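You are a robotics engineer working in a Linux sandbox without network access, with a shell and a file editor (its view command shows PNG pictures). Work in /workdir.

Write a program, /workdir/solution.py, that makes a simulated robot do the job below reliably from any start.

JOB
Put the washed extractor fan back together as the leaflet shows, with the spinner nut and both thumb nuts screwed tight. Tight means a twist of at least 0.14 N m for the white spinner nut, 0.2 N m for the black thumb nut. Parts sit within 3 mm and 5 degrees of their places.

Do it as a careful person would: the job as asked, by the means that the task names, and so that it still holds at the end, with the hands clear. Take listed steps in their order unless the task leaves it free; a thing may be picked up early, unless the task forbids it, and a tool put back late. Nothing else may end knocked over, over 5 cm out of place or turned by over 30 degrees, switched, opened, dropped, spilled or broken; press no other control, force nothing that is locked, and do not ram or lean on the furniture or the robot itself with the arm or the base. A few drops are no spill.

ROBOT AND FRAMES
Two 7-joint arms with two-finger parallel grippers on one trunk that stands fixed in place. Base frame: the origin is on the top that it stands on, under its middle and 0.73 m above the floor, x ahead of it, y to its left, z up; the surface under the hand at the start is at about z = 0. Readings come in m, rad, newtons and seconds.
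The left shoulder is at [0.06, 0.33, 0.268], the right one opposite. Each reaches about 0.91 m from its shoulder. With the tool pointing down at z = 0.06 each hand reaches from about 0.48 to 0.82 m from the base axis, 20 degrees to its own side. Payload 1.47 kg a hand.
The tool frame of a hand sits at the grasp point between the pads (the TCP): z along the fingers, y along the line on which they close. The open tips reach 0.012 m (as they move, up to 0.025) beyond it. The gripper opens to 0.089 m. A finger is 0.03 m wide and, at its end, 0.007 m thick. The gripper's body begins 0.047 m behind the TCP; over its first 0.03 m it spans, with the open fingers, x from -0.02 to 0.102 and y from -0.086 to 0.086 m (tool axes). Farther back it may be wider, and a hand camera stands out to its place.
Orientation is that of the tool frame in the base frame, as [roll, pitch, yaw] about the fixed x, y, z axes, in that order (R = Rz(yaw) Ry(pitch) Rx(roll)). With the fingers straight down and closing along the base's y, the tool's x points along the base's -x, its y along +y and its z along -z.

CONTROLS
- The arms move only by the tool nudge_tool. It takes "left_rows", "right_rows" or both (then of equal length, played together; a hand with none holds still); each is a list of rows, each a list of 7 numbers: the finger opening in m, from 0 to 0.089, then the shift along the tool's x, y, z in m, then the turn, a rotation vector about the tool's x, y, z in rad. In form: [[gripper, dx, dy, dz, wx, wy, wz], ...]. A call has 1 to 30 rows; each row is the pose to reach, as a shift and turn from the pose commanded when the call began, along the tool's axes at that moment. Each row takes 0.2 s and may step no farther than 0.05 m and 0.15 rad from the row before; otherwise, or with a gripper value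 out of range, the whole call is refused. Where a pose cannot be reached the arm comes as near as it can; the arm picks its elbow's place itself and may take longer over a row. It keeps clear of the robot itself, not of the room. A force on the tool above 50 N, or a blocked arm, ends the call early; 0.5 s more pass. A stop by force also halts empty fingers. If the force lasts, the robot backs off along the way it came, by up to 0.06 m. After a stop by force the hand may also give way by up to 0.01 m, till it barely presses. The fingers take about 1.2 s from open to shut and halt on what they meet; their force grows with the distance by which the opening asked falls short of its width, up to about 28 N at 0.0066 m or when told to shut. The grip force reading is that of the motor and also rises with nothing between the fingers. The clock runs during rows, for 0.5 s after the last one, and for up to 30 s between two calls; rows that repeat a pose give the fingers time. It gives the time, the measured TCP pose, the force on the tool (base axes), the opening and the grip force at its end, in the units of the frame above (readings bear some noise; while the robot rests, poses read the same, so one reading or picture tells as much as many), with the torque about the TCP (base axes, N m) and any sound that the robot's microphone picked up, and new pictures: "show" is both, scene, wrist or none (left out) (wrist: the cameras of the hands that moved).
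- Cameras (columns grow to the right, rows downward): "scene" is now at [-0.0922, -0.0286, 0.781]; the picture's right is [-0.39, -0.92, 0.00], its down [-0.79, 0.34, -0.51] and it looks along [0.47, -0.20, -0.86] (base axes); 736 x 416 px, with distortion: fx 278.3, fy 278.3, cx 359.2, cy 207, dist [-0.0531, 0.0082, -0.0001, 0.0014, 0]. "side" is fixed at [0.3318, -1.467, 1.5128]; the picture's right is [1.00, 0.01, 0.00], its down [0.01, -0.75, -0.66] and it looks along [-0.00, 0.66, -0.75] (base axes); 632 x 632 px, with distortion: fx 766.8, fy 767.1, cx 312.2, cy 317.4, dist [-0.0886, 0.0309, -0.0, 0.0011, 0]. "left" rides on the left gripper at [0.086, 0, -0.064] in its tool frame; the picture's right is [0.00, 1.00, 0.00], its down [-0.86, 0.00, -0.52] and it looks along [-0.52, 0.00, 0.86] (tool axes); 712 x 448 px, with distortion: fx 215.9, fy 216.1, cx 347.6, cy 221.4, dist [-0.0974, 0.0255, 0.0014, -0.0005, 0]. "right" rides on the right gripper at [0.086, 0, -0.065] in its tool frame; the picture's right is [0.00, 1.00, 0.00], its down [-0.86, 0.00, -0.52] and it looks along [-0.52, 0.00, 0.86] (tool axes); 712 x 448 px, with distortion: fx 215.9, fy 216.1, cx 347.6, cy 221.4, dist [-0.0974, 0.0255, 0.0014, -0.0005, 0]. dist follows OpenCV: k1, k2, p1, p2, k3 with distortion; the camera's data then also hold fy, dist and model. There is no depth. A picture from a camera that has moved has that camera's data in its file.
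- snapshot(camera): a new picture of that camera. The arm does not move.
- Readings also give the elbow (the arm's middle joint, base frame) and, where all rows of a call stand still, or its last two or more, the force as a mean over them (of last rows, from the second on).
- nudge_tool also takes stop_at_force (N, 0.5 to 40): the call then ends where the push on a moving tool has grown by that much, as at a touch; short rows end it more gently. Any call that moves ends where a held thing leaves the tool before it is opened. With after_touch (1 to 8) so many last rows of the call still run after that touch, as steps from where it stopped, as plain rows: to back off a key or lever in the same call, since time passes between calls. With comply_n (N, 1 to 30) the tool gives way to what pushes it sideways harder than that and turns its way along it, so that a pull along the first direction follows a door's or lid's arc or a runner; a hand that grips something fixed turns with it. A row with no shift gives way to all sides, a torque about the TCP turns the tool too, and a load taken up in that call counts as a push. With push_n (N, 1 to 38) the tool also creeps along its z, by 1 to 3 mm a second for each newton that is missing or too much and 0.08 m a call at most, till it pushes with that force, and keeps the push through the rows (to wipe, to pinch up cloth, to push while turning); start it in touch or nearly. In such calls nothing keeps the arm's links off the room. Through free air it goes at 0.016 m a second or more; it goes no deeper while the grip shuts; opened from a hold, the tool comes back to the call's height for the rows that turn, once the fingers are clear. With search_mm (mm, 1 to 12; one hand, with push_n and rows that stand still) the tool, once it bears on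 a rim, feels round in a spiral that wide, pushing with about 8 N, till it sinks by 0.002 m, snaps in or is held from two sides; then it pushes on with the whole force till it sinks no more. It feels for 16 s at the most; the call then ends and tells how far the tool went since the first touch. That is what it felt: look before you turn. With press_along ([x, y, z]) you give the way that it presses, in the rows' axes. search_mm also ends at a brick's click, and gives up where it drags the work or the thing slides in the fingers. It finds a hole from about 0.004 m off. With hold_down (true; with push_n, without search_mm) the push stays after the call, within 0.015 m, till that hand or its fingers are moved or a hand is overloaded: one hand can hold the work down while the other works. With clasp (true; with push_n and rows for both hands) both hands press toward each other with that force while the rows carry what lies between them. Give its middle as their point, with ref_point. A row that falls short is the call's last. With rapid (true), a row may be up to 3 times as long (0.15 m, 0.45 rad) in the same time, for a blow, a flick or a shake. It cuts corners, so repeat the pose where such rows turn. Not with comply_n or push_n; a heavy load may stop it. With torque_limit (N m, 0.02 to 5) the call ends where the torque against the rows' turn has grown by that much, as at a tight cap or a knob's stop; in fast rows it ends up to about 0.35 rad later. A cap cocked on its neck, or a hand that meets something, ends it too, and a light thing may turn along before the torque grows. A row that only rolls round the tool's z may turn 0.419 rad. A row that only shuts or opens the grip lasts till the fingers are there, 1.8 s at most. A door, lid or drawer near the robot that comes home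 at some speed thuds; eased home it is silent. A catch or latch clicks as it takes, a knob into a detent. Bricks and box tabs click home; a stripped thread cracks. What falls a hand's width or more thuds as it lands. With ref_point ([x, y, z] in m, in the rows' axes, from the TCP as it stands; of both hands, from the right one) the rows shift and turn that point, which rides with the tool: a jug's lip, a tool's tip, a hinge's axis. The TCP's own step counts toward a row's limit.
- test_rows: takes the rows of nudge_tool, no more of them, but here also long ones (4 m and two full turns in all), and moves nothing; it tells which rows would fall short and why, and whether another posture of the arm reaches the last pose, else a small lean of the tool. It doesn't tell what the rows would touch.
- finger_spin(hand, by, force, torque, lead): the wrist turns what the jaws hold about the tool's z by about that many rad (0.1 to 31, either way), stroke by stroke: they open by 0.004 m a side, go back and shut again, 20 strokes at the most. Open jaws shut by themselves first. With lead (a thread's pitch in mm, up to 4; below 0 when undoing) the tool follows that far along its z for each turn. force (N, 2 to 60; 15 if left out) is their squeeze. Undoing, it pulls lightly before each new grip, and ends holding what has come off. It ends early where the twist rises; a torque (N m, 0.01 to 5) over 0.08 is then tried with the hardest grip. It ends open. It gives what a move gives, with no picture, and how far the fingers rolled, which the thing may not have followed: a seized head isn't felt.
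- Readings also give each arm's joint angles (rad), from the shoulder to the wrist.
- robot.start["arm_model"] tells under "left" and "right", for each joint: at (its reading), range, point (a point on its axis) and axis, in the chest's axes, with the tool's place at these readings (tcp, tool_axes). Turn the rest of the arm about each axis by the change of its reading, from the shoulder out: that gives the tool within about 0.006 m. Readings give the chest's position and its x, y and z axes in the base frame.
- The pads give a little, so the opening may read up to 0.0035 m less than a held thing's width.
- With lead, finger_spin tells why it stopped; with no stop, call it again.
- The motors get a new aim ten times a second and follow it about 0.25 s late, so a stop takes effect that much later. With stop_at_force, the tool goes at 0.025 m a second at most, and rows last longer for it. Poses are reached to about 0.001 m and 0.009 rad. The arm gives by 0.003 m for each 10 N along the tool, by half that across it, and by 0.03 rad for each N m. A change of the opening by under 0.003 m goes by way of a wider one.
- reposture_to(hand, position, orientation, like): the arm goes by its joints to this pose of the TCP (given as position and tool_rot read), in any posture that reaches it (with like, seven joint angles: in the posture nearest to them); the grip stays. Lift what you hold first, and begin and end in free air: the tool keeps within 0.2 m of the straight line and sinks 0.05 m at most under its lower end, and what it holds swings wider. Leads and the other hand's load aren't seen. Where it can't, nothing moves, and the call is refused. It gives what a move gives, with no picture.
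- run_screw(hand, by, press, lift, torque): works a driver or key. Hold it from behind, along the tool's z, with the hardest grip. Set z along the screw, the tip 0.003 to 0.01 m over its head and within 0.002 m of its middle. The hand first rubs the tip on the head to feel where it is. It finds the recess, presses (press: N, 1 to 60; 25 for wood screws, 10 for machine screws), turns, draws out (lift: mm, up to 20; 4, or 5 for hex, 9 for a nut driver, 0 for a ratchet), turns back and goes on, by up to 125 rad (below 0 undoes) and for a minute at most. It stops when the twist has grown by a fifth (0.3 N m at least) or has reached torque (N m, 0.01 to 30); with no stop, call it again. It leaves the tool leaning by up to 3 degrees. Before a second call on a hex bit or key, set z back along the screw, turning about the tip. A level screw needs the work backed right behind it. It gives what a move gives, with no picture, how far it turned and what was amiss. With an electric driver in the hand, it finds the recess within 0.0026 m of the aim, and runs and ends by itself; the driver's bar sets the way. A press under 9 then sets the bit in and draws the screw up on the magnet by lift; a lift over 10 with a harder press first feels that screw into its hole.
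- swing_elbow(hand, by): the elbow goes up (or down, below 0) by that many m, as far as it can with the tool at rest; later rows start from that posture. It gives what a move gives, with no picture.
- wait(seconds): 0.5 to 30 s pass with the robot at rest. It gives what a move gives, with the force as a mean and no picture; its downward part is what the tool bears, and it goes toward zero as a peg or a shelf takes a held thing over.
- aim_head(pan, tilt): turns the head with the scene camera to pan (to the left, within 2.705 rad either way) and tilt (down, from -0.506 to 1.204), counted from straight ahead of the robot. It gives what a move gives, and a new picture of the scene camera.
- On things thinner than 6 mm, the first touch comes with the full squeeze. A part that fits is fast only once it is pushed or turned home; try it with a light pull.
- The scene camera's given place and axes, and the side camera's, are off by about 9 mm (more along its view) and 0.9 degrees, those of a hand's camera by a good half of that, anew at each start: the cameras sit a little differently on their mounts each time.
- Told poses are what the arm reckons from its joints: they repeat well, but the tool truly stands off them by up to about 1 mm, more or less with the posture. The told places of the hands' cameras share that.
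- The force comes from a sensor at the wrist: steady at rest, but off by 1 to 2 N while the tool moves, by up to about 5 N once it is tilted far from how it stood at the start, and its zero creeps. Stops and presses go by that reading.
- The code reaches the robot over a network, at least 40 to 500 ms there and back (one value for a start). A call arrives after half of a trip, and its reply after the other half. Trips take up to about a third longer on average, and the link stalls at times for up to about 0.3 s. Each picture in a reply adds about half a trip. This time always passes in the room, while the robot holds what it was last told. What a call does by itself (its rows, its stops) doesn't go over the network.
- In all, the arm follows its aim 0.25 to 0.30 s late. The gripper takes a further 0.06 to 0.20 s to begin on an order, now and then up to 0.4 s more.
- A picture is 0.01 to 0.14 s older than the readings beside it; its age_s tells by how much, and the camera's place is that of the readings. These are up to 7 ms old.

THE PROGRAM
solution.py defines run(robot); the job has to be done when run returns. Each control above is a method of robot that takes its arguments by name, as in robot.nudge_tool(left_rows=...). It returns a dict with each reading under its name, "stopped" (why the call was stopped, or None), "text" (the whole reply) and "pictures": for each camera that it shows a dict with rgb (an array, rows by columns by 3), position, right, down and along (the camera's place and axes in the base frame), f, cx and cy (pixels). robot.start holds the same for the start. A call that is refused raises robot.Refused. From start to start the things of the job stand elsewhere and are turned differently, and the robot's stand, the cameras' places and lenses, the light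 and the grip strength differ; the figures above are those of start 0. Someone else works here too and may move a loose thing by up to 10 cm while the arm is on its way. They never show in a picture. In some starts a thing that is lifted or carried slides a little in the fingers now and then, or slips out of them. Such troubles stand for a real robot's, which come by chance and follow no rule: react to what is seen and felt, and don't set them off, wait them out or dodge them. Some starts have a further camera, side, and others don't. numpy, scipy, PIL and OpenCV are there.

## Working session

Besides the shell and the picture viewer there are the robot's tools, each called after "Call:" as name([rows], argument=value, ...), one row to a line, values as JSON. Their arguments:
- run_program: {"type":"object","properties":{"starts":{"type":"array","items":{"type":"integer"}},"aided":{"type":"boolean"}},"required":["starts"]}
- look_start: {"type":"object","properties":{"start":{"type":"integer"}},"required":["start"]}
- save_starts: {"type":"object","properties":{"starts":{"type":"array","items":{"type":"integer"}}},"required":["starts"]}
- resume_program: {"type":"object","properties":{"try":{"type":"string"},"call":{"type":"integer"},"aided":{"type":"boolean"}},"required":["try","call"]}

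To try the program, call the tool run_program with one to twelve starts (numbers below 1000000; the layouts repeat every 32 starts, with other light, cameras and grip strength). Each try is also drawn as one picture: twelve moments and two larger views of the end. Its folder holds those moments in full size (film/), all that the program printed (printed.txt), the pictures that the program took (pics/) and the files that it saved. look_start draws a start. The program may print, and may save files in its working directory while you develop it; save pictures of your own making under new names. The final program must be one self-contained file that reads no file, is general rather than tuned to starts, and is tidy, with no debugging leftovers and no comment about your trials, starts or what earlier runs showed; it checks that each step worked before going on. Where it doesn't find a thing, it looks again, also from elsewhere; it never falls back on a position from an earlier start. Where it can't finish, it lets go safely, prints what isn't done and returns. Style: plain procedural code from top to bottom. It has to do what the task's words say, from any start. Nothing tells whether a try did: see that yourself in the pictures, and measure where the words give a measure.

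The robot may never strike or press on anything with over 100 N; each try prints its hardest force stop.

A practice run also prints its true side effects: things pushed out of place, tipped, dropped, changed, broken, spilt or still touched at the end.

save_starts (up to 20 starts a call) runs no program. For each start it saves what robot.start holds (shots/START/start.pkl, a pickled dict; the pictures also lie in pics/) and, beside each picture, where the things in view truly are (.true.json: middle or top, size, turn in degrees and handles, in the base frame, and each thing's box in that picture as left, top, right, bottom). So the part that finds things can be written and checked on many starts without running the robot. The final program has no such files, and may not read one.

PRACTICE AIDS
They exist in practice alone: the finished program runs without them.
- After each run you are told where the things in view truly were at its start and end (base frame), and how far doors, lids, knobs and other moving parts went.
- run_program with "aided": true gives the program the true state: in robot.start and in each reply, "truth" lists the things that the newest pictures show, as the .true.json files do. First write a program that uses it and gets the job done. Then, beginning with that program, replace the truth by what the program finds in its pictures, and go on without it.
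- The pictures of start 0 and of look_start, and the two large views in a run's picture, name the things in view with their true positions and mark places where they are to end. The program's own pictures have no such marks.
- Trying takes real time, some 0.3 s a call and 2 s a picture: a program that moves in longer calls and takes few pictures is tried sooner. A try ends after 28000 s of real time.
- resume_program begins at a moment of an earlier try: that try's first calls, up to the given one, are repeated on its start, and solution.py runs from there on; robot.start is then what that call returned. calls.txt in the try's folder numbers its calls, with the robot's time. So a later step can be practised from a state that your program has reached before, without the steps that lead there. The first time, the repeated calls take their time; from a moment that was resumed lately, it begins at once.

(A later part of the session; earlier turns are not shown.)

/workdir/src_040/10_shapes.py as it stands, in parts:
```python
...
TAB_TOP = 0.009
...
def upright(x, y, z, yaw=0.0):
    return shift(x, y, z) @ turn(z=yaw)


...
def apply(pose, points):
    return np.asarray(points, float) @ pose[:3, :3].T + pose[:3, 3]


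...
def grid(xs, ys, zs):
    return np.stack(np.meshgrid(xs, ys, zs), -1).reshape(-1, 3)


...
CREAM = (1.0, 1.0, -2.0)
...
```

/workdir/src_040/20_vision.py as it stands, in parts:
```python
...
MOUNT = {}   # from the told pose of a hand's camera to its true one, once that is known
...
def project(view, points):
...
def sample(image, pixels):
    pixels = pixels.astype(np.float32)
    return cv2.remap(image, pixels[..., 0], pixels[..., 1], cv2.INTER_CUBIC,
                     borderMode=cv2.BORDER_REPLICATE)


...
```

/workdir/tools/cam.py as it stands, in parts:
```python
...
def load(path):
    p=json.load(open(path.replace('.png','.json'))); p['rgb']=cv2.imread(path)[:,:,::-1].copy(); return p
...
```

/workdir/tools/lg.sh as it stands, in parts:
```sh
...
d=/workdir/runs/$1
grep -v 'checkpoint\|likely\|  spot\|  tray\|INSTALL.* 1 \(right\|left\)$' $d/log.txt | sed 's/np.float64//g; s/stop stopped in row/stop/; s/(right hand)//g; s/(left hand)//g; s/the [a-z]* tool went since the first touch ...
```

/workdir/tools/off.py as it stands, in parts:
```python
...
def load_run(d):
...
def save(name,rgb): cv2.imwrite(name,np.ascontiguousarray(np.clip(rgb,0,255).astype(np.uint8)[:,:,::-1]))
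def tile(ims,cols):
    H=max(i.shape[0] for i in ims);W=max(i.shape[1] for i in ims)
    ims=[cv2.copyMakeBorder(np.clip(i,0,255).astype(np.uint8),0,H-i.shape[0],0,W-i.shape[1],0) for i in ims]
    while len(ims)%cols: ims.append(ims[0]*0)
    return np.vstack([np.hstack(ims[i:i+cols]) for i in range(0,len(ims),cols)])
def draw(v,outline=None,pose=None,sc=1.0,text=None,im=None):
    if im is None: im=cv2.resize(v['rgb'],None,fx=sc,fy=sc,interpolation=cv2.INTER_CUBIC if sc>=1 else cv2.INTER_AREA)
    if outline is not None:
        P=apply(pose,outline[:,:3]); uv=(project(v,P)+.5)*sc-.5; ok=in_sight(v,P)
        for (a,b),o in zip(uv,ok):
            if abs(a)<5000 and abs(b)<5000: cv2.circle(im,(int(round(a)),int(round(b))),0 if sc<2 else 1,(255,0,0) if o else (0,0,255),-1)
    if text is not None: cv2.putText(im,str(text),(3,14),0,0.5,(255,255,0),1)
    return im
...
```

```bash
cd /workdir; for s in 203 207 214 216 220; do echo == $s; grep -E 'INSTALL|FOUND|hover|fault|TROUBLE|shut|set down|SKIPPED' runs/040_start$s/log.txt | sed 's/np.float64//g; s/ M\[[^]]*\]//; s/ F\[[^]]*\]//; s/ stop .*//; s/ grip [0-9.]*//; s/TROUBLE \([^[]*\).*/TROUBLE \1/; s/ c[0-9]* v/ v/; s/[(][(]/(/g; s/nominal \[[^]]*\]//; s/  */ /g; s/^\[[0-9]* /[/; s/hover \[[^]]*\] \([0-9.]*\).*/hov \1/; s/shut.*gap/gap/; s/set down \(\[[^]]*\]\).*/down \1/; s/INSTALL .* 0 /\n/; s/truth //' | tr '\n' ' ' | sed 's/\[v[0-9]*\] *\(hov\|gap\|down\|fault\|TROUBLE\)/\1/g; s/\[v[0-9]*\]  *\(tip\|flip\|recover\|force\|look\)/\n\1/g' | cut -c1-260; echo; done
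```

```text
== 203

tip [v13] FOUND thumb nut upright [ 512. -591.3 0. -0.1] [([511, -592], [0, 15], 4.0, 0)] hov 0.58 gap 25.0 down [ 87.7 -554.3 11.7 -156.2] 
flip [v15] FOUND thumb nut kind0 [ 183.7 -673.9 4. -90.7] [([77, -559], [-5, 30], 24.0, 90)] TROUBLE no hold is within reach  
recover [v16] FOUND thumb nut kind0 [ 77.5 -558.4 0. 23.3] [([77, -559], [-5, 30], 24.0, 90)] hov 0.43 gap 25.0 down [ 57.5 -567.7 3.8 23.3] 
recover [v18] FOUND thumb nut upright [ 77.2 -560.1 0. 0. ] [([77, -560], [0, 15], -46.0, 0)] 
tip [v19] FOUND spinner nut upright [ 138.8 -501.1 0. 0. ] [([138, -501], [0, 20], 108.0, 0)] hov 0.62 gap 31.6 down [ 88.3 -554.4 30.9 -156.8] 
flip [v21] FOUND spinner nut kind0 [ 75.2 -558.8 24.2 20. ] [([77, -558], [9, 52], 189.0, 85)] hov 0.67 gap 32.0 down [ 88.2 -553.9 23.6 -156.5] 
recover [v23] FOUND spinner nut kind1 [ 74.2 -560.9 16.5 7.5] [([74, -561], [15, 35], -89.0, 180)] hov 0.83 gap 31.2 down [ 87.6 -554.2 28. -156.8] 
recover [v25] FOUND spinner nut kind0 [ 126.4 -541.7 0. -148.5] [([118, -546], [-6, 37], 194.0, 85)] hov 0.46 fault did not get down beside [ 132.8 -538.5 51.5 -150.9] gap 43.3 TROUBLE the fingers did not get down beside the spinner nut  
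recover [v27] FOUND spinner nut kind0 [ 122.1 -543.5 0. -147. ] [([118, -546], [-6, 37], 194.0, 85)] hov 0.33 TROUBLE the spinner nut is no longer where it was  
recover [v29] FOUND spinner nut kind0 [ 118.6 -545.5 0. 27.2] [([118, -546], [-6, 37], 194.0, 85)] hov 0.33 TROUBLE the spinner nut is no longer where it was  
tip [v31] FOUND collar upright [ 473.8 -677.1 0. 0. ] [([473, -677], [0, 12], 9.0, 0)] hov 0.78 gap 23.8 down [ 88.6 -553.9 25.5 -156.8] 
recover [v33] FOUND collar kind0 [ 87.2 -555.3 0. 23.4] [([83, -556], [10, 42], 203.0, 90)] hov 0.73 gap 22.2 down [ 88.2 -553.7 22.2 -156.1] 
recover [v35] FOUND collar kind0 [ 153.7 -569. 0. 154.8] [([73, -560], [15, 27], 180.0, 180)] TROUBLE no hold is within reach  
recover [v36] FOUND collar kind0 [ 123. -623.5 0. 66.8] [([73, -560], [15, 27], 180.0, 180)] hov 0.04 TROUBLE the collar is no longer where it was  
tip [v38] FOUND oil trap upright [ 134.5 -593. -1.1 66.7] [([133, -593], [0, 30], 157.0, 0)] hov 0.62 gap 80.0 down [ 91. -652.7 13.4 -157.2] 
force [v40] FOUND oil trap upright [ 70.5 -660.8 9.6 113.1] [([72, -661], [0, 28], 23.0, 90)] hov 0.67 gap 80.0 down [ 87.9 -654.1 15.4 -157.2] 
look [v42] FOUND oil trap upright [ 68.1 -663. -1.6 110.3] [([67, -663], [0, 30], 20.0, 180)] 

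== 207

tip [v13] FOUND thumb nut upright [ 500.9 -504. 0. 0.3] [([133, -633], [0, 15], 4.0, 0)] hov 0.75 gap 24.8 down [ 120.1 -552.6 12.8 -148.3] 
flip [v15] FOUND thumb nut upright [ 134.1 -633. 0. -0.1] [([133, -633], [0, 15], 4.0, 0)] hov 0.72 gap 24.8 down [ 100.5 -553.5 11.4 -153.3] 
recover [v17] FOUND thumb nut kind0 [ 111.2 -558.4 0. 27.2] [([90, -559], [-5, 30], 206.0, 90)] hov 0.29 TROUBLE the thumb nut is no longer where it was  
recover [v19] FOUND thumb nut kind0 [ 110.4 -557.3 0. 32.1] [([90, -559], [-5, 30], 206.0, 90)] hov 0.57 fault did not get down beside [ 108.3 -561.2 44.9 -151.8] gap 37.5 TROUBLE the fingers did not get down beside the thumb nut  
recover [v21] FOUND thumb nut kind0 [ 111. -558.3 0. 32.2] [([90, -559], [-5, 30], 206.0, 90)] hov 0.29 TROUBLE the thumb nut is no longer where it was  
recover [v23] FOUND thumb nut kind0 [ 111.5 -558.5 0. 30.2] [([90, -559], [-5, 30], 206.0, 90)] hov 0.36 TROUBLE the thumb nut is no longer where it was  
tip [v25] FOUND spinner nut upright [ 403.8 -425.1 4. 0.1] [([403, -425], [4, 24], 0.0, 0)] hov 0.91 gap 31.6 down [ 119.7 -553.3 39.4 -148. ] 
flip [v27] FOUND spinner nut kind1 [ 121.5 -558.7 0. 5.2] [([112, -559], [18, 63], 26.0, 81)] hov 0.19 TROUBLE the spinner nut is no longer where it was  
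recover [v29] FOUND spinner nut kind0 [ 115.5 -558.3 18.6 28.7] [([112, -559], [18, 63], 26.0, 81)] hov 0.33 TROUBLE the spinner nut is no longer where it was  
recover [v31] FOUND spinner nut upright [ 120.5 -558.4 0. -0.1] [([112, -559], [18, 63], 26.0, 81)] 
tip [v32] FOUND collar upright [ 375.6 -557.6 4. 1.1] [([375, -558], [4, 16], 199.0, 0)] hov 0.86 gap 21.9 TROUBLE the right hand was stopped on its way (out of reach)  down [ 120. -551.8 36.4 -149.3] 
recover [v34] FOUND collar upright [ 127.6 -547.9 0. 0.2] [([123, -549], [12, 36], 144.0, 25)] 
tip [v35] FOUND oil trap upright [ 526.1 -623. -0.5 104.1] [([525, -624], [0, 30], 195.0, 0)] hov 0.67 gap 79.9 down [ 100.7 -553.8 38.6 -154.1] 
force [v37] FOUND oil trap upright [ 7.3 -595.7 11.2 123.4] [([4, -599], [0, 28], 214.0, 90)] hov 0.39 TROUBLE the oil trap is no longer where it was  
look [v39] FOUND oil trap kind0 [ 4.7 -598. 0. 33.2] [([4, -599], [0, 28], 214.0, 90)] 

== 214

tip [v13] FOUND thumb nut upright [ 177.5 -333.5 0. 0. ] [([474, -352], [4, 19], 212.0, 0)] TROUBLE no hold is within reach  
flip [v14] FOUND thumb nut upright [ 177.7 -333.5 0. 0.1] [([474, -352], [4, 19], 212.0, 0)] TROUBLE no hold is within reach  
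recover [v15] FOUND thumb nut upright [ 177.7 -333.5 0. 0.1] [([474, -352], [4, 19], 212.0, 0)] 
tip [v16] FOUND spinner nut upright [ 432.9 -181.9 4. 0. ] [([433, -180], [4, 24], -59.0, 0)] hov 0.78 gap 31.6 down [ 67.4 111.2 16.3 16.6] 
flip [v18] FOUND spinner nut kind0 [ 79.7 111.9 0. -161. ] [([80, 113], [-6, 37], 212.0, 85)] hov 0.71 gap 31.6 down [ 82. 115.2 2.4 17.7] 
recover [v20] FOUND spinner nut upright [108.7 119.3 0. -0. ] [([110, 121], [0, 20], 137.0, 180)] 
tip [v21] FOUND collar upright [ 452.8 -121.3 4. 0.1] [([453, -120], [4, 16], 0.0, 0)] hov 0.0 TROUBLE the collar is no longer where it was  
recover [v23] FOUND collar upright [ 467. -219.9 4. -1.2] [([468, -218], [4, 16], 6.0, 0)] 
tip [v24] FOUND oil trap upright [ 555. -351.6 -1.8 18.6] [([555, -351], [0, 30], 109.0, 0)] TROUBLE no hold is within reach  
force [v25] FOUND oil trap upright [ 554.8 -351.7 -1.7 18.7] [([555, -351], [0, 30], 109.0, 0)] TROUBLE no hold is within reach  
look [v26] FOUND oil trap upright [ 554.9 -351.8 -1.7 18.7] [([555, -351], [0, 30], 109.0, 0)] 

== 216

tip [v13] FOUND thumb nut upright [ 510. -497.4 0. 0.3] [([510, -499], [0, 15], 243.0, 0)] hov 0.0 TROUBLE the thumb nut is no longer where it was  
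flip [v15] FOUND thumb nut upright [ 507.3 -561.8 0. -0.3] [([507, -563], [0, 15], 239.0, 0)] hov 0.47 gap 24.8 down [ 120.6 -609.5 13.6 -151.2] 
recover [v17] FOUND thumb nut kind0 [ 110.6 -615.7 0. 27.9] [([110, -615], [-5, 30], 209.0, 90)] hov 0.25 TROUBLE the thumb nut is no longer where it was  
recover [v19] FOUND thumb nut kind0 [ 109.7 -614.1 0. 29.3] [([110, -615], [-5, 30], 209.0, 90)] hov 0.61 gap 24.8 down [ 103.5 -630. 3.1 30.5] 
recover [v21] FOUND thumb nut upright [ 117.9 -617.9 0. 0. ] [([118, -619], [0, 15], 186.0, 0)] 
tip [v22] FOUND spinner nut upright [ 402.7 -424.7 4. 0. ] [([403, -425], [4, 24], 0.0, 0)] hov 0.78 gap 31.7 down [ 120.1 -609.3 29.9 -151.1] 
flip [v38] FOUND spinner nut kind0 [ 106.8 -617.8 25.8 28.6] [([109, -618], [9, 52], 30.0, 85)] hov 0.42 gap 31.7 down [ 86.8 -558.3 12.1 -156.5] 
recover [v40] FOUND spinner nut upright [ 69.8 -565.8 0. 0.1] [([69, -567], [0, 20], 39.0, 180)] 
tip [v41] FOUND collar upright [ 375.4 -357.1 4. 0. ] [([375, -358], [4, 16], 234.0, 0)] hov 0.58 gap 22.3 down [ 55.9 -554.2 31.2 -90.7] 
recover [v43] FOUND collar kind0 [ 60. -562.7 0. 87.4] [([57, -564], [16, 47], 88.0, 90)] hov 0.15 TROUBLE the collar is no longer where it was  
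recover [v45] FOUND collar kind0 [ 59.7 -562.8 0. 87.5] [([57, -564], [16, 47], 88.0, 90)] hov 0.08 TROUBLE the collar is no longer where it was  
recover [v47] FOUND collar kind0 [ 59.9 -563. 0. 86.3] [([57, -564], [16, 47], 88.0, 90)] hov 0.08 TROUBLE the collar is no longer where it was  
tip [v49] FOUND oil trap upright [ 404.4 -605.1 3.9 81.3] [([404, -606], [4, 34], 171.0, 0)] hov 0.69 gap 79.9 down [ 87.9 -659.3 14. -157.9] 
force [v51] FOUND oil trap kind0 [ 68.7 -665.9 0. 22.4] [([69, -667], [0, 28], 23.0, 90)] hov 0.67 gap 79.9 down [ 87.4 -658.1 15.4 -157.3] 
look [v53] FOUND oil trap upright [ 69.4 -665.3 -0.6 112.5] [([69, -666], [0, 30], 23.0, 180)] 

== 220

tip [v13] FOUND thumb nut upright [ 567.9 -564.9 0. -0.8] [([567, -565], [0, 15], 66.0, 0)] hov 0.44 gap 26.8 down [ 170.4 -541. 12.2 -135.7] 
flip [v15] FOUND thumb nut kind0 [ 162.3 -545.3 0. 44.9] [([162, -546], [-5, 30], 44.0, 90)] hov 0.79 gap 24.9 down [ 171.5 -540.6 11.1 -136.3] 
recover [v17] FOUND thumb nut kind1 [ 163.1 -549. 0. -0.1] [([162, -549], [0, 15], 21.0, 180)] hov 0.58 gap 24.9 down [ 170.8 -540.3 13.1 -135.2] 
recover [v19] FOUND thumb nut kind0 [ 165.8 -547.5 0. -134.5] [([164, -547], [-5, 30], 44.0, 90)] hov 0.79 gap 24.9 down [ 170.5 -540.7 11.6 -137.1] 
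recover [v21] FOUND thumb nut upright [ 160.4 -552.8 0. 0.7] [([159, -553], [0, 15], 66.0, 0)] 
tip [v22] FOUND spinner nut upright [ 454.4 -425.3 4. -0. ] [([453, -425], [4, 24], 0.0, 0)] hov 0.81 gap 31.7 down [ 171.4 -541.1 28.1 -135.1] 
flip [v24] FOUND spinner nut kind0 [ 156.3 -552.5 25.8 43. ] [([158, -550], [9, 52], 226.0, 86)] hov 0.54 gap 31.7 down [ 170.6 -540.8 24. -135.6] 
recover [v26] FOUND spinner nut kind1 [ 159.4 -554.1 19.2 7.5] [([159, -553], [15, 35], 203.0, 180)] hov 0.81 gap 31.2 down [ 171.4 -542.1 29.3 -135.4] 
recover [v28] FOUND spinner nut kind1 [ 177.3 -535.5 0. 7.5] [([176, -535], [0, 20], 208.0, 180)] hov 0.81 gap 31.7 down [ 171. -541.2 29. -135.6] 
recover [v30] FOUND spinner nut upright [ 177.6 -528.8 10.1 0. ] [([177, -528], [0, 20], 195.0, 180)] 
tip [v31] FOUND collar upright [ 416.2 -641.1 4. 2.4] [([415, -641], [4, 16], 55.0, 0)] hov 0.69 gap 23.5 down [ 171. -541.3 25.3 -135.5] 
recover [v33] FOUND collar kind0 [ 195.6 -558.1 0. 78. ] [([194, -558], [-5, 27], 258.0, 90)] TROUBLE no hold is within reach  
recover [v34] FOUND collar kind0 [ 195. -558. 0. 78.2] [([194, -558], [-5, 27], 258.0, 90)] TROUBLE no hold is within reach  
recover [v35] FOUND collar kind0 [ 195.3 -558.1 0. 78.2] [([194, -558], [-5, 27], 258.0, 90)] TROUBLE no hold is within reach  
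tip [v36] FOUND oil trap upright [ 462.8 -554.4 5.4 104.1] [([462, -554], [4, 34], 14.0, 0)] hov 0.62 gap 80.1 down [ 159.7 -536.9 25.3 -138.1] 
force [v52] FOUND oil trap kind0 [ 150.8 -536.5 10.7 50.8] [([149, -539], [0, 52], 227.0, 62)] hov 0.42 fault did not get down beside [ 162.2 -527. 41.5 -131.1] gap 88.9 TROUBLE the fingers did not get down beside the oil trap  
look [v54] FOUND oil trap kind0 [ 151.6 -536.8 10.4 50.3] [([149, -539], [0, 51], 227.0, 61)] 
```

```bash
cd /workdir; cat > /tmp/s1.py <<'EOF'
exec(open('/workdir/tools/off.py').read())
ims=[]
L=[('203',38,(133,-593,15)),('203',40,(72,-661,15)),('203',42,(67,-663,15)),('216',49,(404,-606,15)),('216',51,(69,-667,15)),('216',53,(69,-666,15)),('207',35,(525,-624,15)),('207',37,(4,-599,15)),
('214',16,(433,-180,10)),('214',18,(80,113,10)),('214',20,(110,121,10)),('216',40,(69,-567,10)),('220',28,(176,-535,10)),('220',30,(177,-528,10)),('203',25,(118,-546,10)),('203',27,(118,-546,10))]
R={}
for run,i,p in L:
    V=R.setdefault(run,None) or load_run('040_start'+run); R[run]=V; v=dict(V[i]); MOUNT['right']=v['mount']
    u,w=project(v,np.array(p)/1000).astype(int); h=50 if len(ims)<8 else 25
    v['rgb']=v['rgb'][max(w-h,0):w+h,max(u-h,0):u+h]; ims.append(draw(v,sc=170/h,text=f'{run} {i}'))
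save('/workdir/v/a.png',tile(ims,4))
EOF
python3 /tmp/s1.py; grep -n -B1 -A1 -h -E 'force on the tool.*(above|over) 50|50 N' runs/040_start{203,216}/calls_full.txt | cut -c1-200 | head
```

```text
1004-head pan, tilt: [-0.496, 1.051]
1005:stops so far: 1, the hardest at 50 N
1006:stopped in row 7 (right hand): the force on the tool passed its limit at 50 N (the readings are from after the stop); the commanded pose is now the measured one
1007-## 67 nudge_tool {'right_rows': '1 rows, last [ 0.035  0.    -0.    -0.    -0.     0.    -0.   ]'} 
--
1030-head pan, tilt: [-0.496, 1.051]
1031:stops so far: 1, the hardest at 50 N
1032-## 68 nudge_tool {'right_rows': '3 rows, last [ 0.035 -0.     0.    -0.012 -0.     0.    -0.   ]'} 
--
1053-head pan, tilt: [-0.496, 1.051]
```

View /workdir/v/a.png

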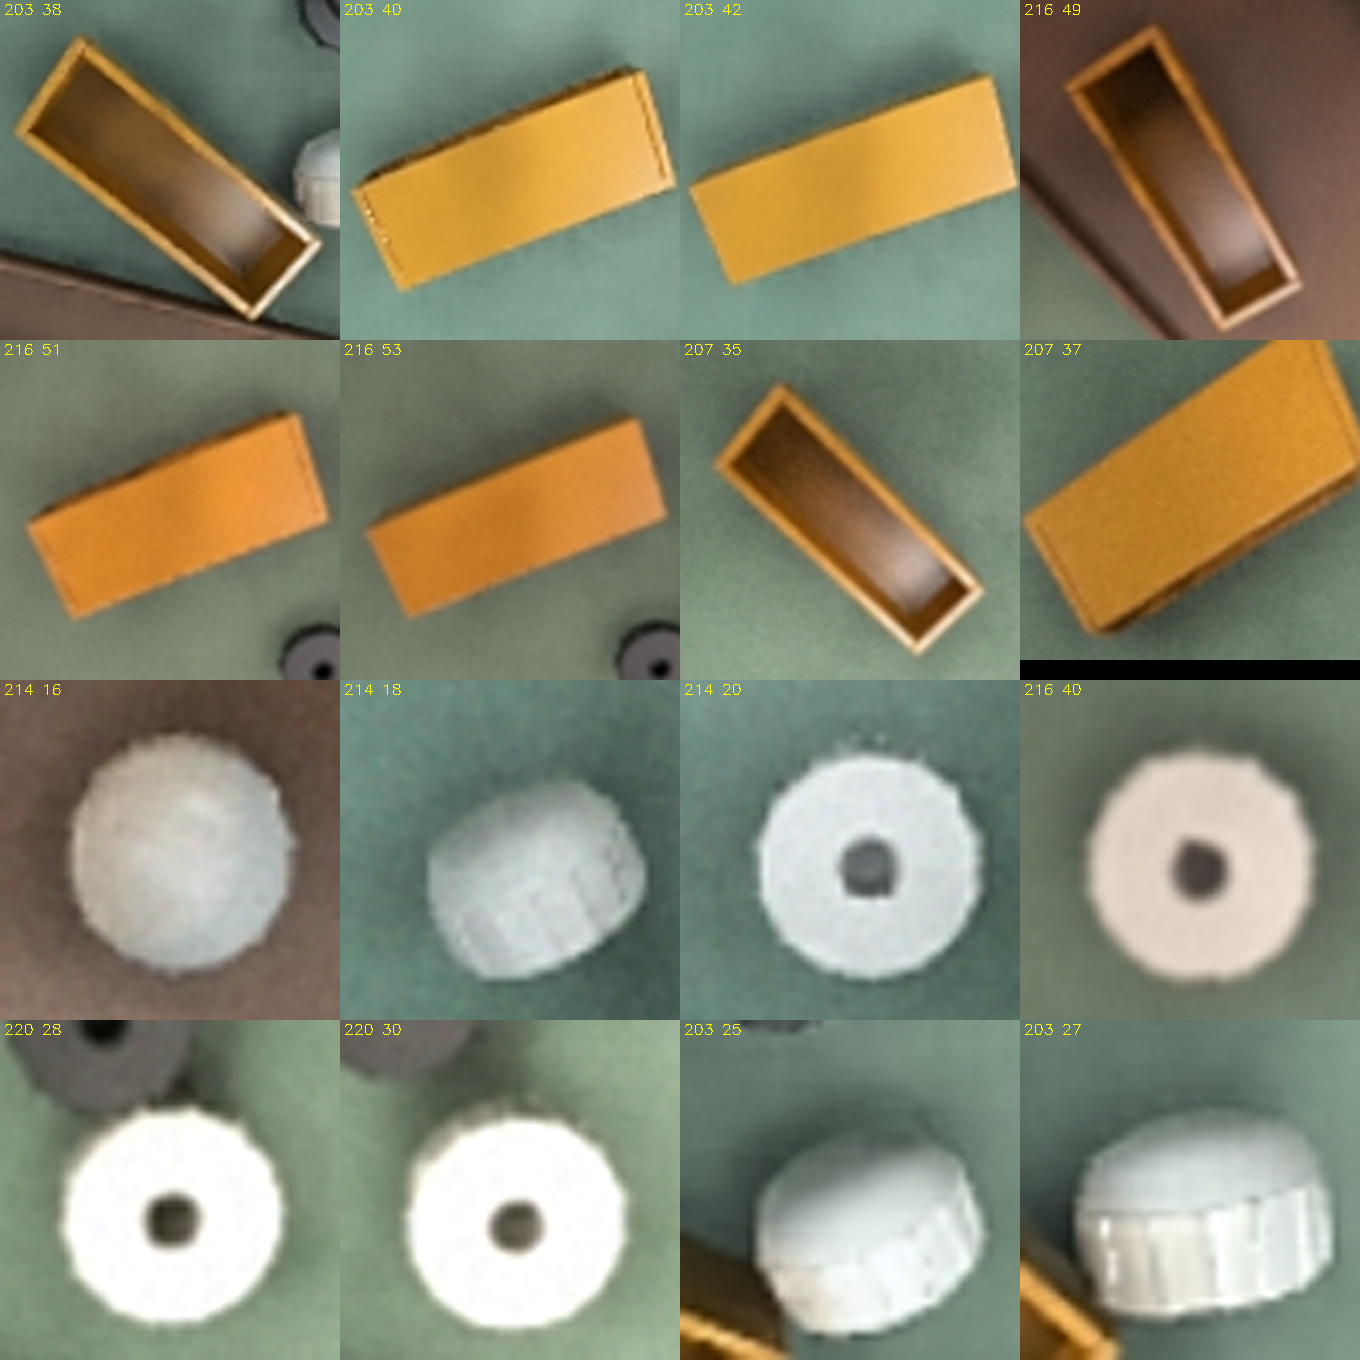

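```bash
cd /workdir; for s in 203 216; do n=$(grep -n 'passed its limit' runs/040_start$s/calls_full.txt | head -1 | cut -d: -f1); sed -n "$((n-50)),$((n))p" runs/040_start$s/calls_full.txt | grep -E '^##|right_position|right_tool_rot|right_ft|stopped|right_joint|right_elbow' | cut -c1-200; done; grep -E 'v1[67]\]' runs/040_start203/log.txt | grep -E 'choice|set down|hover|shut' | cut -c1-200;  grep -E 'v(19|20)\]' runs/040_start216/log.txt | grep -E 'choice|set down|hover|shut' | cut -c1-200
```

```text
## 64 test_rows {'right_rows': '13 rows, last [ 0.      0.0344  0.0013  0.1401 -0.0063  0.8007  0.0322]'} 
## 65 nudge_tool {'right_rows': '11 rows, last [ 0.      0.027   0.0012  0.1111 -0.0063  0.8007  0.0322]'} 
right_position: [0.0735, -0.5602, 0.0604]
right_tool_rot: [-3.14, -0.552, -2.733]
right_ft_force: [-0.2, -0.2, -1.1]
right_joint angles: [-1.62, -0.536, 0.621, 3.1, -0.456, 0.59, 2.049]
right_elbow: [0.096, -0.219, 0.5421]
## 66 nudge_tool {'right_rows': '7 rows, last [ 0.     -0.0176  0.      0.029  -0.0006 -0.0005  0.0004]', 'stop_at_force': 3.0} 
right_position: [0.0728, -0.561, 0.0293]
right_tool_rot: [-3.14, -0.55, -2.735]
right_ft_force: [-0.1, -0.3, -1.3]
right_joint angles: [-1.756, -0.319, 0.639, 3.06, -0.834, 0.497, 2.361]
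right_elbow: [0.1001, -0.2851, 0.559]
stopped in row 7 (right hand): the force on the tool passed its limit at 50 N (the readings are from after the stop); the commanded pose is now the measured one
## 76 test_rows {'right_rows': '11 rows, last [ 0.     -0.0016 -0.0096  0.1445  0.0082  0.55   -0.0239]'} 
## 77 nudge_tool {'right_rows': '9 rows, last [ 0.     -0.0016 -0.0096  0.1145  0.0082  0.55   -0.0239]'} 
right_position: [0.1128, -0.6232, 0.0601]
right_tool_rot: [-3.138, -0.55, -2.609]
right_ft_force: [-0.8, 0.1, -2.6]
right_joint angles: [-1.314, -0.194, 0.194, 2.855, -0.939, 0.649, 2.3]
right_elbow: [0.0681, -0.322, 0.5651]
## 78 nudge_tool {'right_rows': '7 rows, last [ 0.     -0.0176 -0.0001  0.0289 -0.0009  0.      0.0001]', 'stop_at_force': 3.0} 
right_position: [0.1133, -0.6241, 0.0294]
right_tool_rot: [-3.138, -0.55, -2.609]
right_ft_force: [-0.5, 0.5, -2.1]
right_joint angles: [-1.342, -0.047, 0.194, 2.822, -1.115, 0.606, 2.475]
right_elbow: [0.0781, -0.3638, 0.563]
stopped in row 7 (right hand): the force on the tool passed its limit at 50 N (the readings are from after the stop); the commanded pose is now the measured one
[92 c56 v16]   choice 1.24 [  77.5 -558.4    0.    23.3] [ -6.4   0.  -29.4  22.4   0.  178.6] 1 of 7
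[95 c58 v17]   hover [  78.1 -559.4    0.4   23.7] 0.43 truth [([77, -559], [-5, 30], 24.0, 90)]
[100 c61 v17]   shut [  72.1 -562.5   29.8 -154.6] F[0.1 0.1 0.6] M[-0.03  0.03  0.  ] gap 25.0 grip 24.8 stop None
[103 c64 v17]   choice 0.09 [  68.3 -562.4    0.  -156.7] [ -5.    0.  -30.7   0.   31.5   0. ] 0 of 543
[110 c66 v17]   set down [  57.5 -567.7    3.8   23.3] [  72.8 -561.    29.3 -156.7] F[-0.1 -0.3 -1.3] M[ 0.    0.07 -0.02] gap 25.0 grip 25.1 stop stopped in row 7 (right hand): the force on the tool
[119 c68 v19]   choice 1.13 [ 109.7 -614.1    0.    29.3] [ -4.    0.  -28.5   0.    0.  180. ] 4 of 7
[123 c70 v20]   hover [ 109.6 -614.8    1.6   27.9] 0.61 truth [([110, -615], [-5, 30], 209.0, 90)]
[129 c73 v20]   shut [ 106.3 -616.1   28.4 -151.2] F[-0.2  0.2 -0.1] M[-0.01 -0.04  0.01] gap 24.8 grip 21.9 stop None
[132 c76 v20]   choice 0.08 [ 108.3 -626.2    0.  -149.5] [ -5.    0.  -30.7   0.   31.5   0. ] 0 of 524
[140 c78 v20]   set down [ 103.5 -630.     3.1   30.5] [ 113.3 -624.1   29.4 -149.5] F[-0.5  0.5 -2.1] M[-0.13  0.08  0.04] gap 24.8 grip 22.2 stop stopped in row 7 (right hand): the force on the tool
```

```bash
cd /workdir; cat > /tmp/t_step.py <<'EOF'
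exec(open('/workdir/tools/off.py').read())
import re,pickle
out=[]
for d in sorted(glob.glob('/workdir/runs/03[3589]_*')+glob.glob('/workdir/runs/040_*')):
    run=os.path.basename(d)
    txt=open(d+'/log.txt').read()
    if ' step ' not in txt: continue
    V=load_run(run)
    for m in re.finditer(r'v(\d+)\]\s+in hand \[([^\]]*)\] 0 step (\S+) nominal \[([^\]]*)\] truth \[\(\[([^\]]*)\]',txt):
        v=V[int(m[1])]; MOUNT[v['hand']]=v['mount']; r=np.array(m[2].split(),float); n=np.array(m[4].split(),float); t=np.array(m[5].split(','),float)
        nom=upright(*n[:3]/1000,np.radians(n[3])); pose=nom@upright(0,r[1]/1000,0,np.radians(r[5]))
        xs=np.arange(0.068,0.108,0.00025)
        colours=sample(v['image'],project(v,apply(pose,grid(xs,[-0.001,0,0.001],[TAB_TOP])))[None]).reshape(3,-1,3).mean(0)
        sig=colours@CREAM/(colours.mean(1)+60)
        out.append((run,int(m[1]),r[0],(np.linalg.inv(nom)@np.r_[t/1000,n[2]/1000,1])[0]*1000,sig,colours))
pickle.dump(out,open('/tmp/steps.pkl','wb')); print(len(out))
EOF
python3 /tmp/t_step.py; cat > /tmp/t_step2.py <<'EOF'
import pickle,numpy as np
D=pickle.load(open('/tmp/steps.pkl','rb')); xs=np.arange(0.068,0.108,0.00025)
E=[];S=[]
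for run,i,old,tru,sig,col in D:
    steps=np.convolve(sig,np.repeat([-1,1],14),'valid')/14
    a=(xs[steps.argmax()+14]-.088)*1000
    capped=np.maximum(sig,np.median(sig[:24])-0.2)
    first=np.argmax(steps>min(0.06,steps.max()-1e-9)); k=first+steps[first:first+20].argmax()
    b=(xs[k+14]-.088)*1000
    S.append((steps.max(),steps[k],steps[:max(k-24,1)].max()))
    if abs(a-b)>1 or abs(b-tru)>3.2: print(run,i,'old',round(a,1),'new',round(b,1),'true',round(tru,1),round(steps.max(),2),round(steps[k],2))
S=np.array(S); print(np.sort(S[:,1])[:12].round(3),np.sort(S[:,2])[-12:].round(3))
EOF
python3 /tmp/t_step2.py; python3 tools/t_margin.py '03[589]' | grep check; grep -h ' check ' runs/03[589]*/log.txt | wc -l
```

```text
255
038_start116 47 old 3.5 new 3.5 true -1.0 0.14 0.14
038_start116 48 old 0.3 new 0.3 true -4.4 0.16 0.16
038_start116 53 old 3.8 new 3.8 true 0.3 0.15 0.15
038_start116 54 old 0.5 new 0.5 true -3.9 0.14 0.14
038_start116 64 old 2.3 new 2.3 true -1.4 0.15 0.15
038_start116 65 old -0.2 new -0.2 true -3.7 0.15 0.15
038_start134 100 old -0.5 new -14.2 true -1.0 0.14 0.08
038_start135 92 old 0.8 new -13.5 true -0.5 0.1 0.06
038_start135 102 old 0.8 new -12.7 true 0.0 0.11 0.06
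038_start151 69 old 1.0 new -13.2 true -0.7 0.13 0.06
038_start154 54 old 0.5 new -13.5 true -1.2 0.15 0.06
038_start154 59 old 0.3 new -13.7 true -0.8 0.12 0.06
038_start154 64 old 0.5 new -13.7 true -0.4 0.13 0.07
038_start154 69 old 1.3 new -13.0 true -0.3 0.13 0.07
038_start154 74 old 1.5 new -12.2 true 0.6 0.12 0.06
038_start154 75 old -1.2 new -15.5 true -2.3 0.14 0.06
038_start154 85 old 0.5 new -13.7 true -1.2 0.13 0.09
038_start61 49 old 0.3 new -13.5 true -0.7 0.16 0.1
038_start61 54 old 1.0 new -13.2 true -0.4 0.13 0.1
038_start61 59 old 1.3 new -13.0 true -0.3 0.12 0.1
038_start61 64 old 0.5 new -13.5 true -1.0 0.13 0.1
038_start61 69 old 0.0 new -14.0 true -1.3 0.13 0.09
038_start61 74 old 0.3 new -13.7 true -1.1 0.12 0.09
038_start61 79 old 0.3 new -13.7 true -0.8 0.12 0.08
039_start115 62 old 1.3 new -12.5 true 0.1 0.14 0.06
039_start115 72 old 0.5 new -13.0 true -0.4 0.14 0.06
039_start151 47 old 1.3 new -13.0 true -0.1 0.16 0.06
039_start151 57 old 0.3 new -13.7 true -1.0 0.14 0.06
039_start185 72 old 0.0 new -14.0 true -0.4 0.11 0.06
039_start185 77 old 0.5 new -13.5 true 0.0 0.13 0.06
039_start185 82 old 0.5 new -13.5 true -0.0 0.12 0.07
040_start193 66 old 9.0 new -1.2 true 0.3 0.53 0.12
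040_start193 67 old 9.3 new -10.0 true -9.4 0.54 0.13
040_start193 103 old 2.3 new -11.7 true 0.9 0.1 0.08
040_start198 68 old 11.0 new -0.2 true 0.5 0.62 0.14
040_start198 69 old 7.8 new -11.5 true -11.0 0.6 0.14
040_start200 29 old -1.2 new -1.2 true 2.6 0.1 0.1
040_start200 67 old -2.0 new -16.0 true -3.0 0.15 0.06
040_start208 94 old 0.3 new -14.0 true -1.6 0.11 0.06
040_start211 52 old 9.5 new -1.2 true 0.8 0.62 0.1
040_start211 60 old 11.8 new 0.5 true 2.2 0.64 0.11
040_start223 29 old 4.5 new 4.5 true 0.8 0.16 0.16
040_start223 30 old 0.3 new 0.3 true -3.6 0.16 0.16
040_start223 34 old -0.7 new -15.5 true -0.9 0.14 0.07
040_start223 42 old 4.3 new 4.3 true 0.5 0.17 0.17
040_start223 43 old 0.3 new 0.3 true -3.9 0.17 0.17
040_start223 44 old -0.5 new -0.5 true -4.0 0.16 0.16
040_start223 58 old 2.3 new -12.0 true 1.6 0.13 0.06
040_start223 74 old 16.0 new -1.0 true -0.2 0.49 0.14
040_start223 75 old 12.5 new -16.5 true -16.5 0.61 0.11
040_start223 88 old 7.0 new 7.0 true 13.9 0.66 0.66
040_start223 104 old -0.5 new -14.0 true 0.2 0.12 0.06
[0.06  0.06  0.061 0.061 0.061 0.061 0.062 0.062 0.062 0.062 0.063 0.064] [0.056 0.057 0.057 0.057 0.058 0.058 0.058 0.059 0.059 0.06  0.06  0.109]
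clamp bar check 74 low [0.56 0.59 0.61 0.62 0.63 0.63 0.63 0.64] median 0.71 high [0.8  0.81 0.82]
collar check 33 low [0.36 0.44 0.46 0.47 0.47 0.47 0.5  0.5 ] median 0.53 high [0.64 0.64 0.64]
oil trap check 35 low [0.35 0.38 0.4  0.43 0.44 0.49 0.5  0.5 ] median 0.57 high [0.96 0.96 0.98]
panel check 36 low [0.8  0.81 0.81 0.81 0.82 0.82 0.82 0.82] median 0.83 high [0.87 0.87 0.87]
propeller check 36 low [0.21 0.42 0.44 0.44 0.46 0.48 0.48 0.48] median 0.56 high [0.67 0.69 0.79]
slat check 418 low [0.44 0.45 0.49 0.5  0.51 0.51 0.51 0.51] median 0.85 high [1. 1. 1.]
spinner nut check 34 low [0.7  0.76 0.76 0.76 0.76 0.76 0.76 0.78] median 0.8 high [0.88 0.9  0.9 ]
thumb nut check 69 low [0.22 0.23 0.28 0.28 0.28 0.31 0.33 0.33] median 0.47 high [0.58 0.58 0.58]
735
```

```bash
cd /workdir; cat > /tmp/t_step2.py <<'EOF'
import pickle,numpy as np
from scipy.ndimage import maximum_filter1d
D=pickle.load(open('/tmp/steps.pkl','rb')); xs=np.arange(0.068,0.108,0.00025)
S=[]
for run,i,old,tru,sig,col in D:
    steps=np.convolve(sig,np.repeat([-1,1],14),'valid')/14
    a=(xs[steps.argmax()+14]-.088)*1000; top=steps.max()
    steps[maximum_filter1d(steps,29)>0.25]=0
    b=(xs[steps.argmax()+14]-.088)*1000
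    S.append(steps.max())
    if abs(a-b)>1 or abs(b-tru)>5: print(run,i,'old',round(a,1),'new',round(b,1),'true',round(tru,1),round(top,2),round(steps.max(),2))
S=np.array(S); print(np.sort(S)[:12].round(3),np.sort(S)[-12:].round(3))
EOF
python3 /tmp/t_step2.py
```

```text
040_start193 66 old 9.0 new -1.2 true 0.3 0.53 0.12
040_start193 67 old 9.3 new -10.0 true -9.4 0.54 0.13
040_start198 68 old 11.0 new -0.2 true 0.5 0.62 0.14
040_start198 69 old 7.8 new -11.5 true -11.0 0.6 0.14
040_start211 52 old 9.5 new -1.2 true 0.8 0.62 0.1
040_start211 60 old 11.8 new 0.5 true 2.2 0.64 0.11
040_start223 74 old 16.0 new -1.0 true -0.2 0.49 0.14
040_start223 75 old 12.5 new -16.5 true -16.5 0.61 0.11
040_start223 88 old 7.0 new 0.5 true 13.9 0.66 0.02
040_start223 89 old 7.8 new 1.3 true 7.8 0.64 0.02
[0.015 0.02  0.078 0.096 0.097 0.099 0.101 0.102 0.104 0.104 0.105 0.105] [0.154 0.156 0.157 0.157 0.158 0.16  0.16  0.164 0.164 0.168 0.171 0.174]
```

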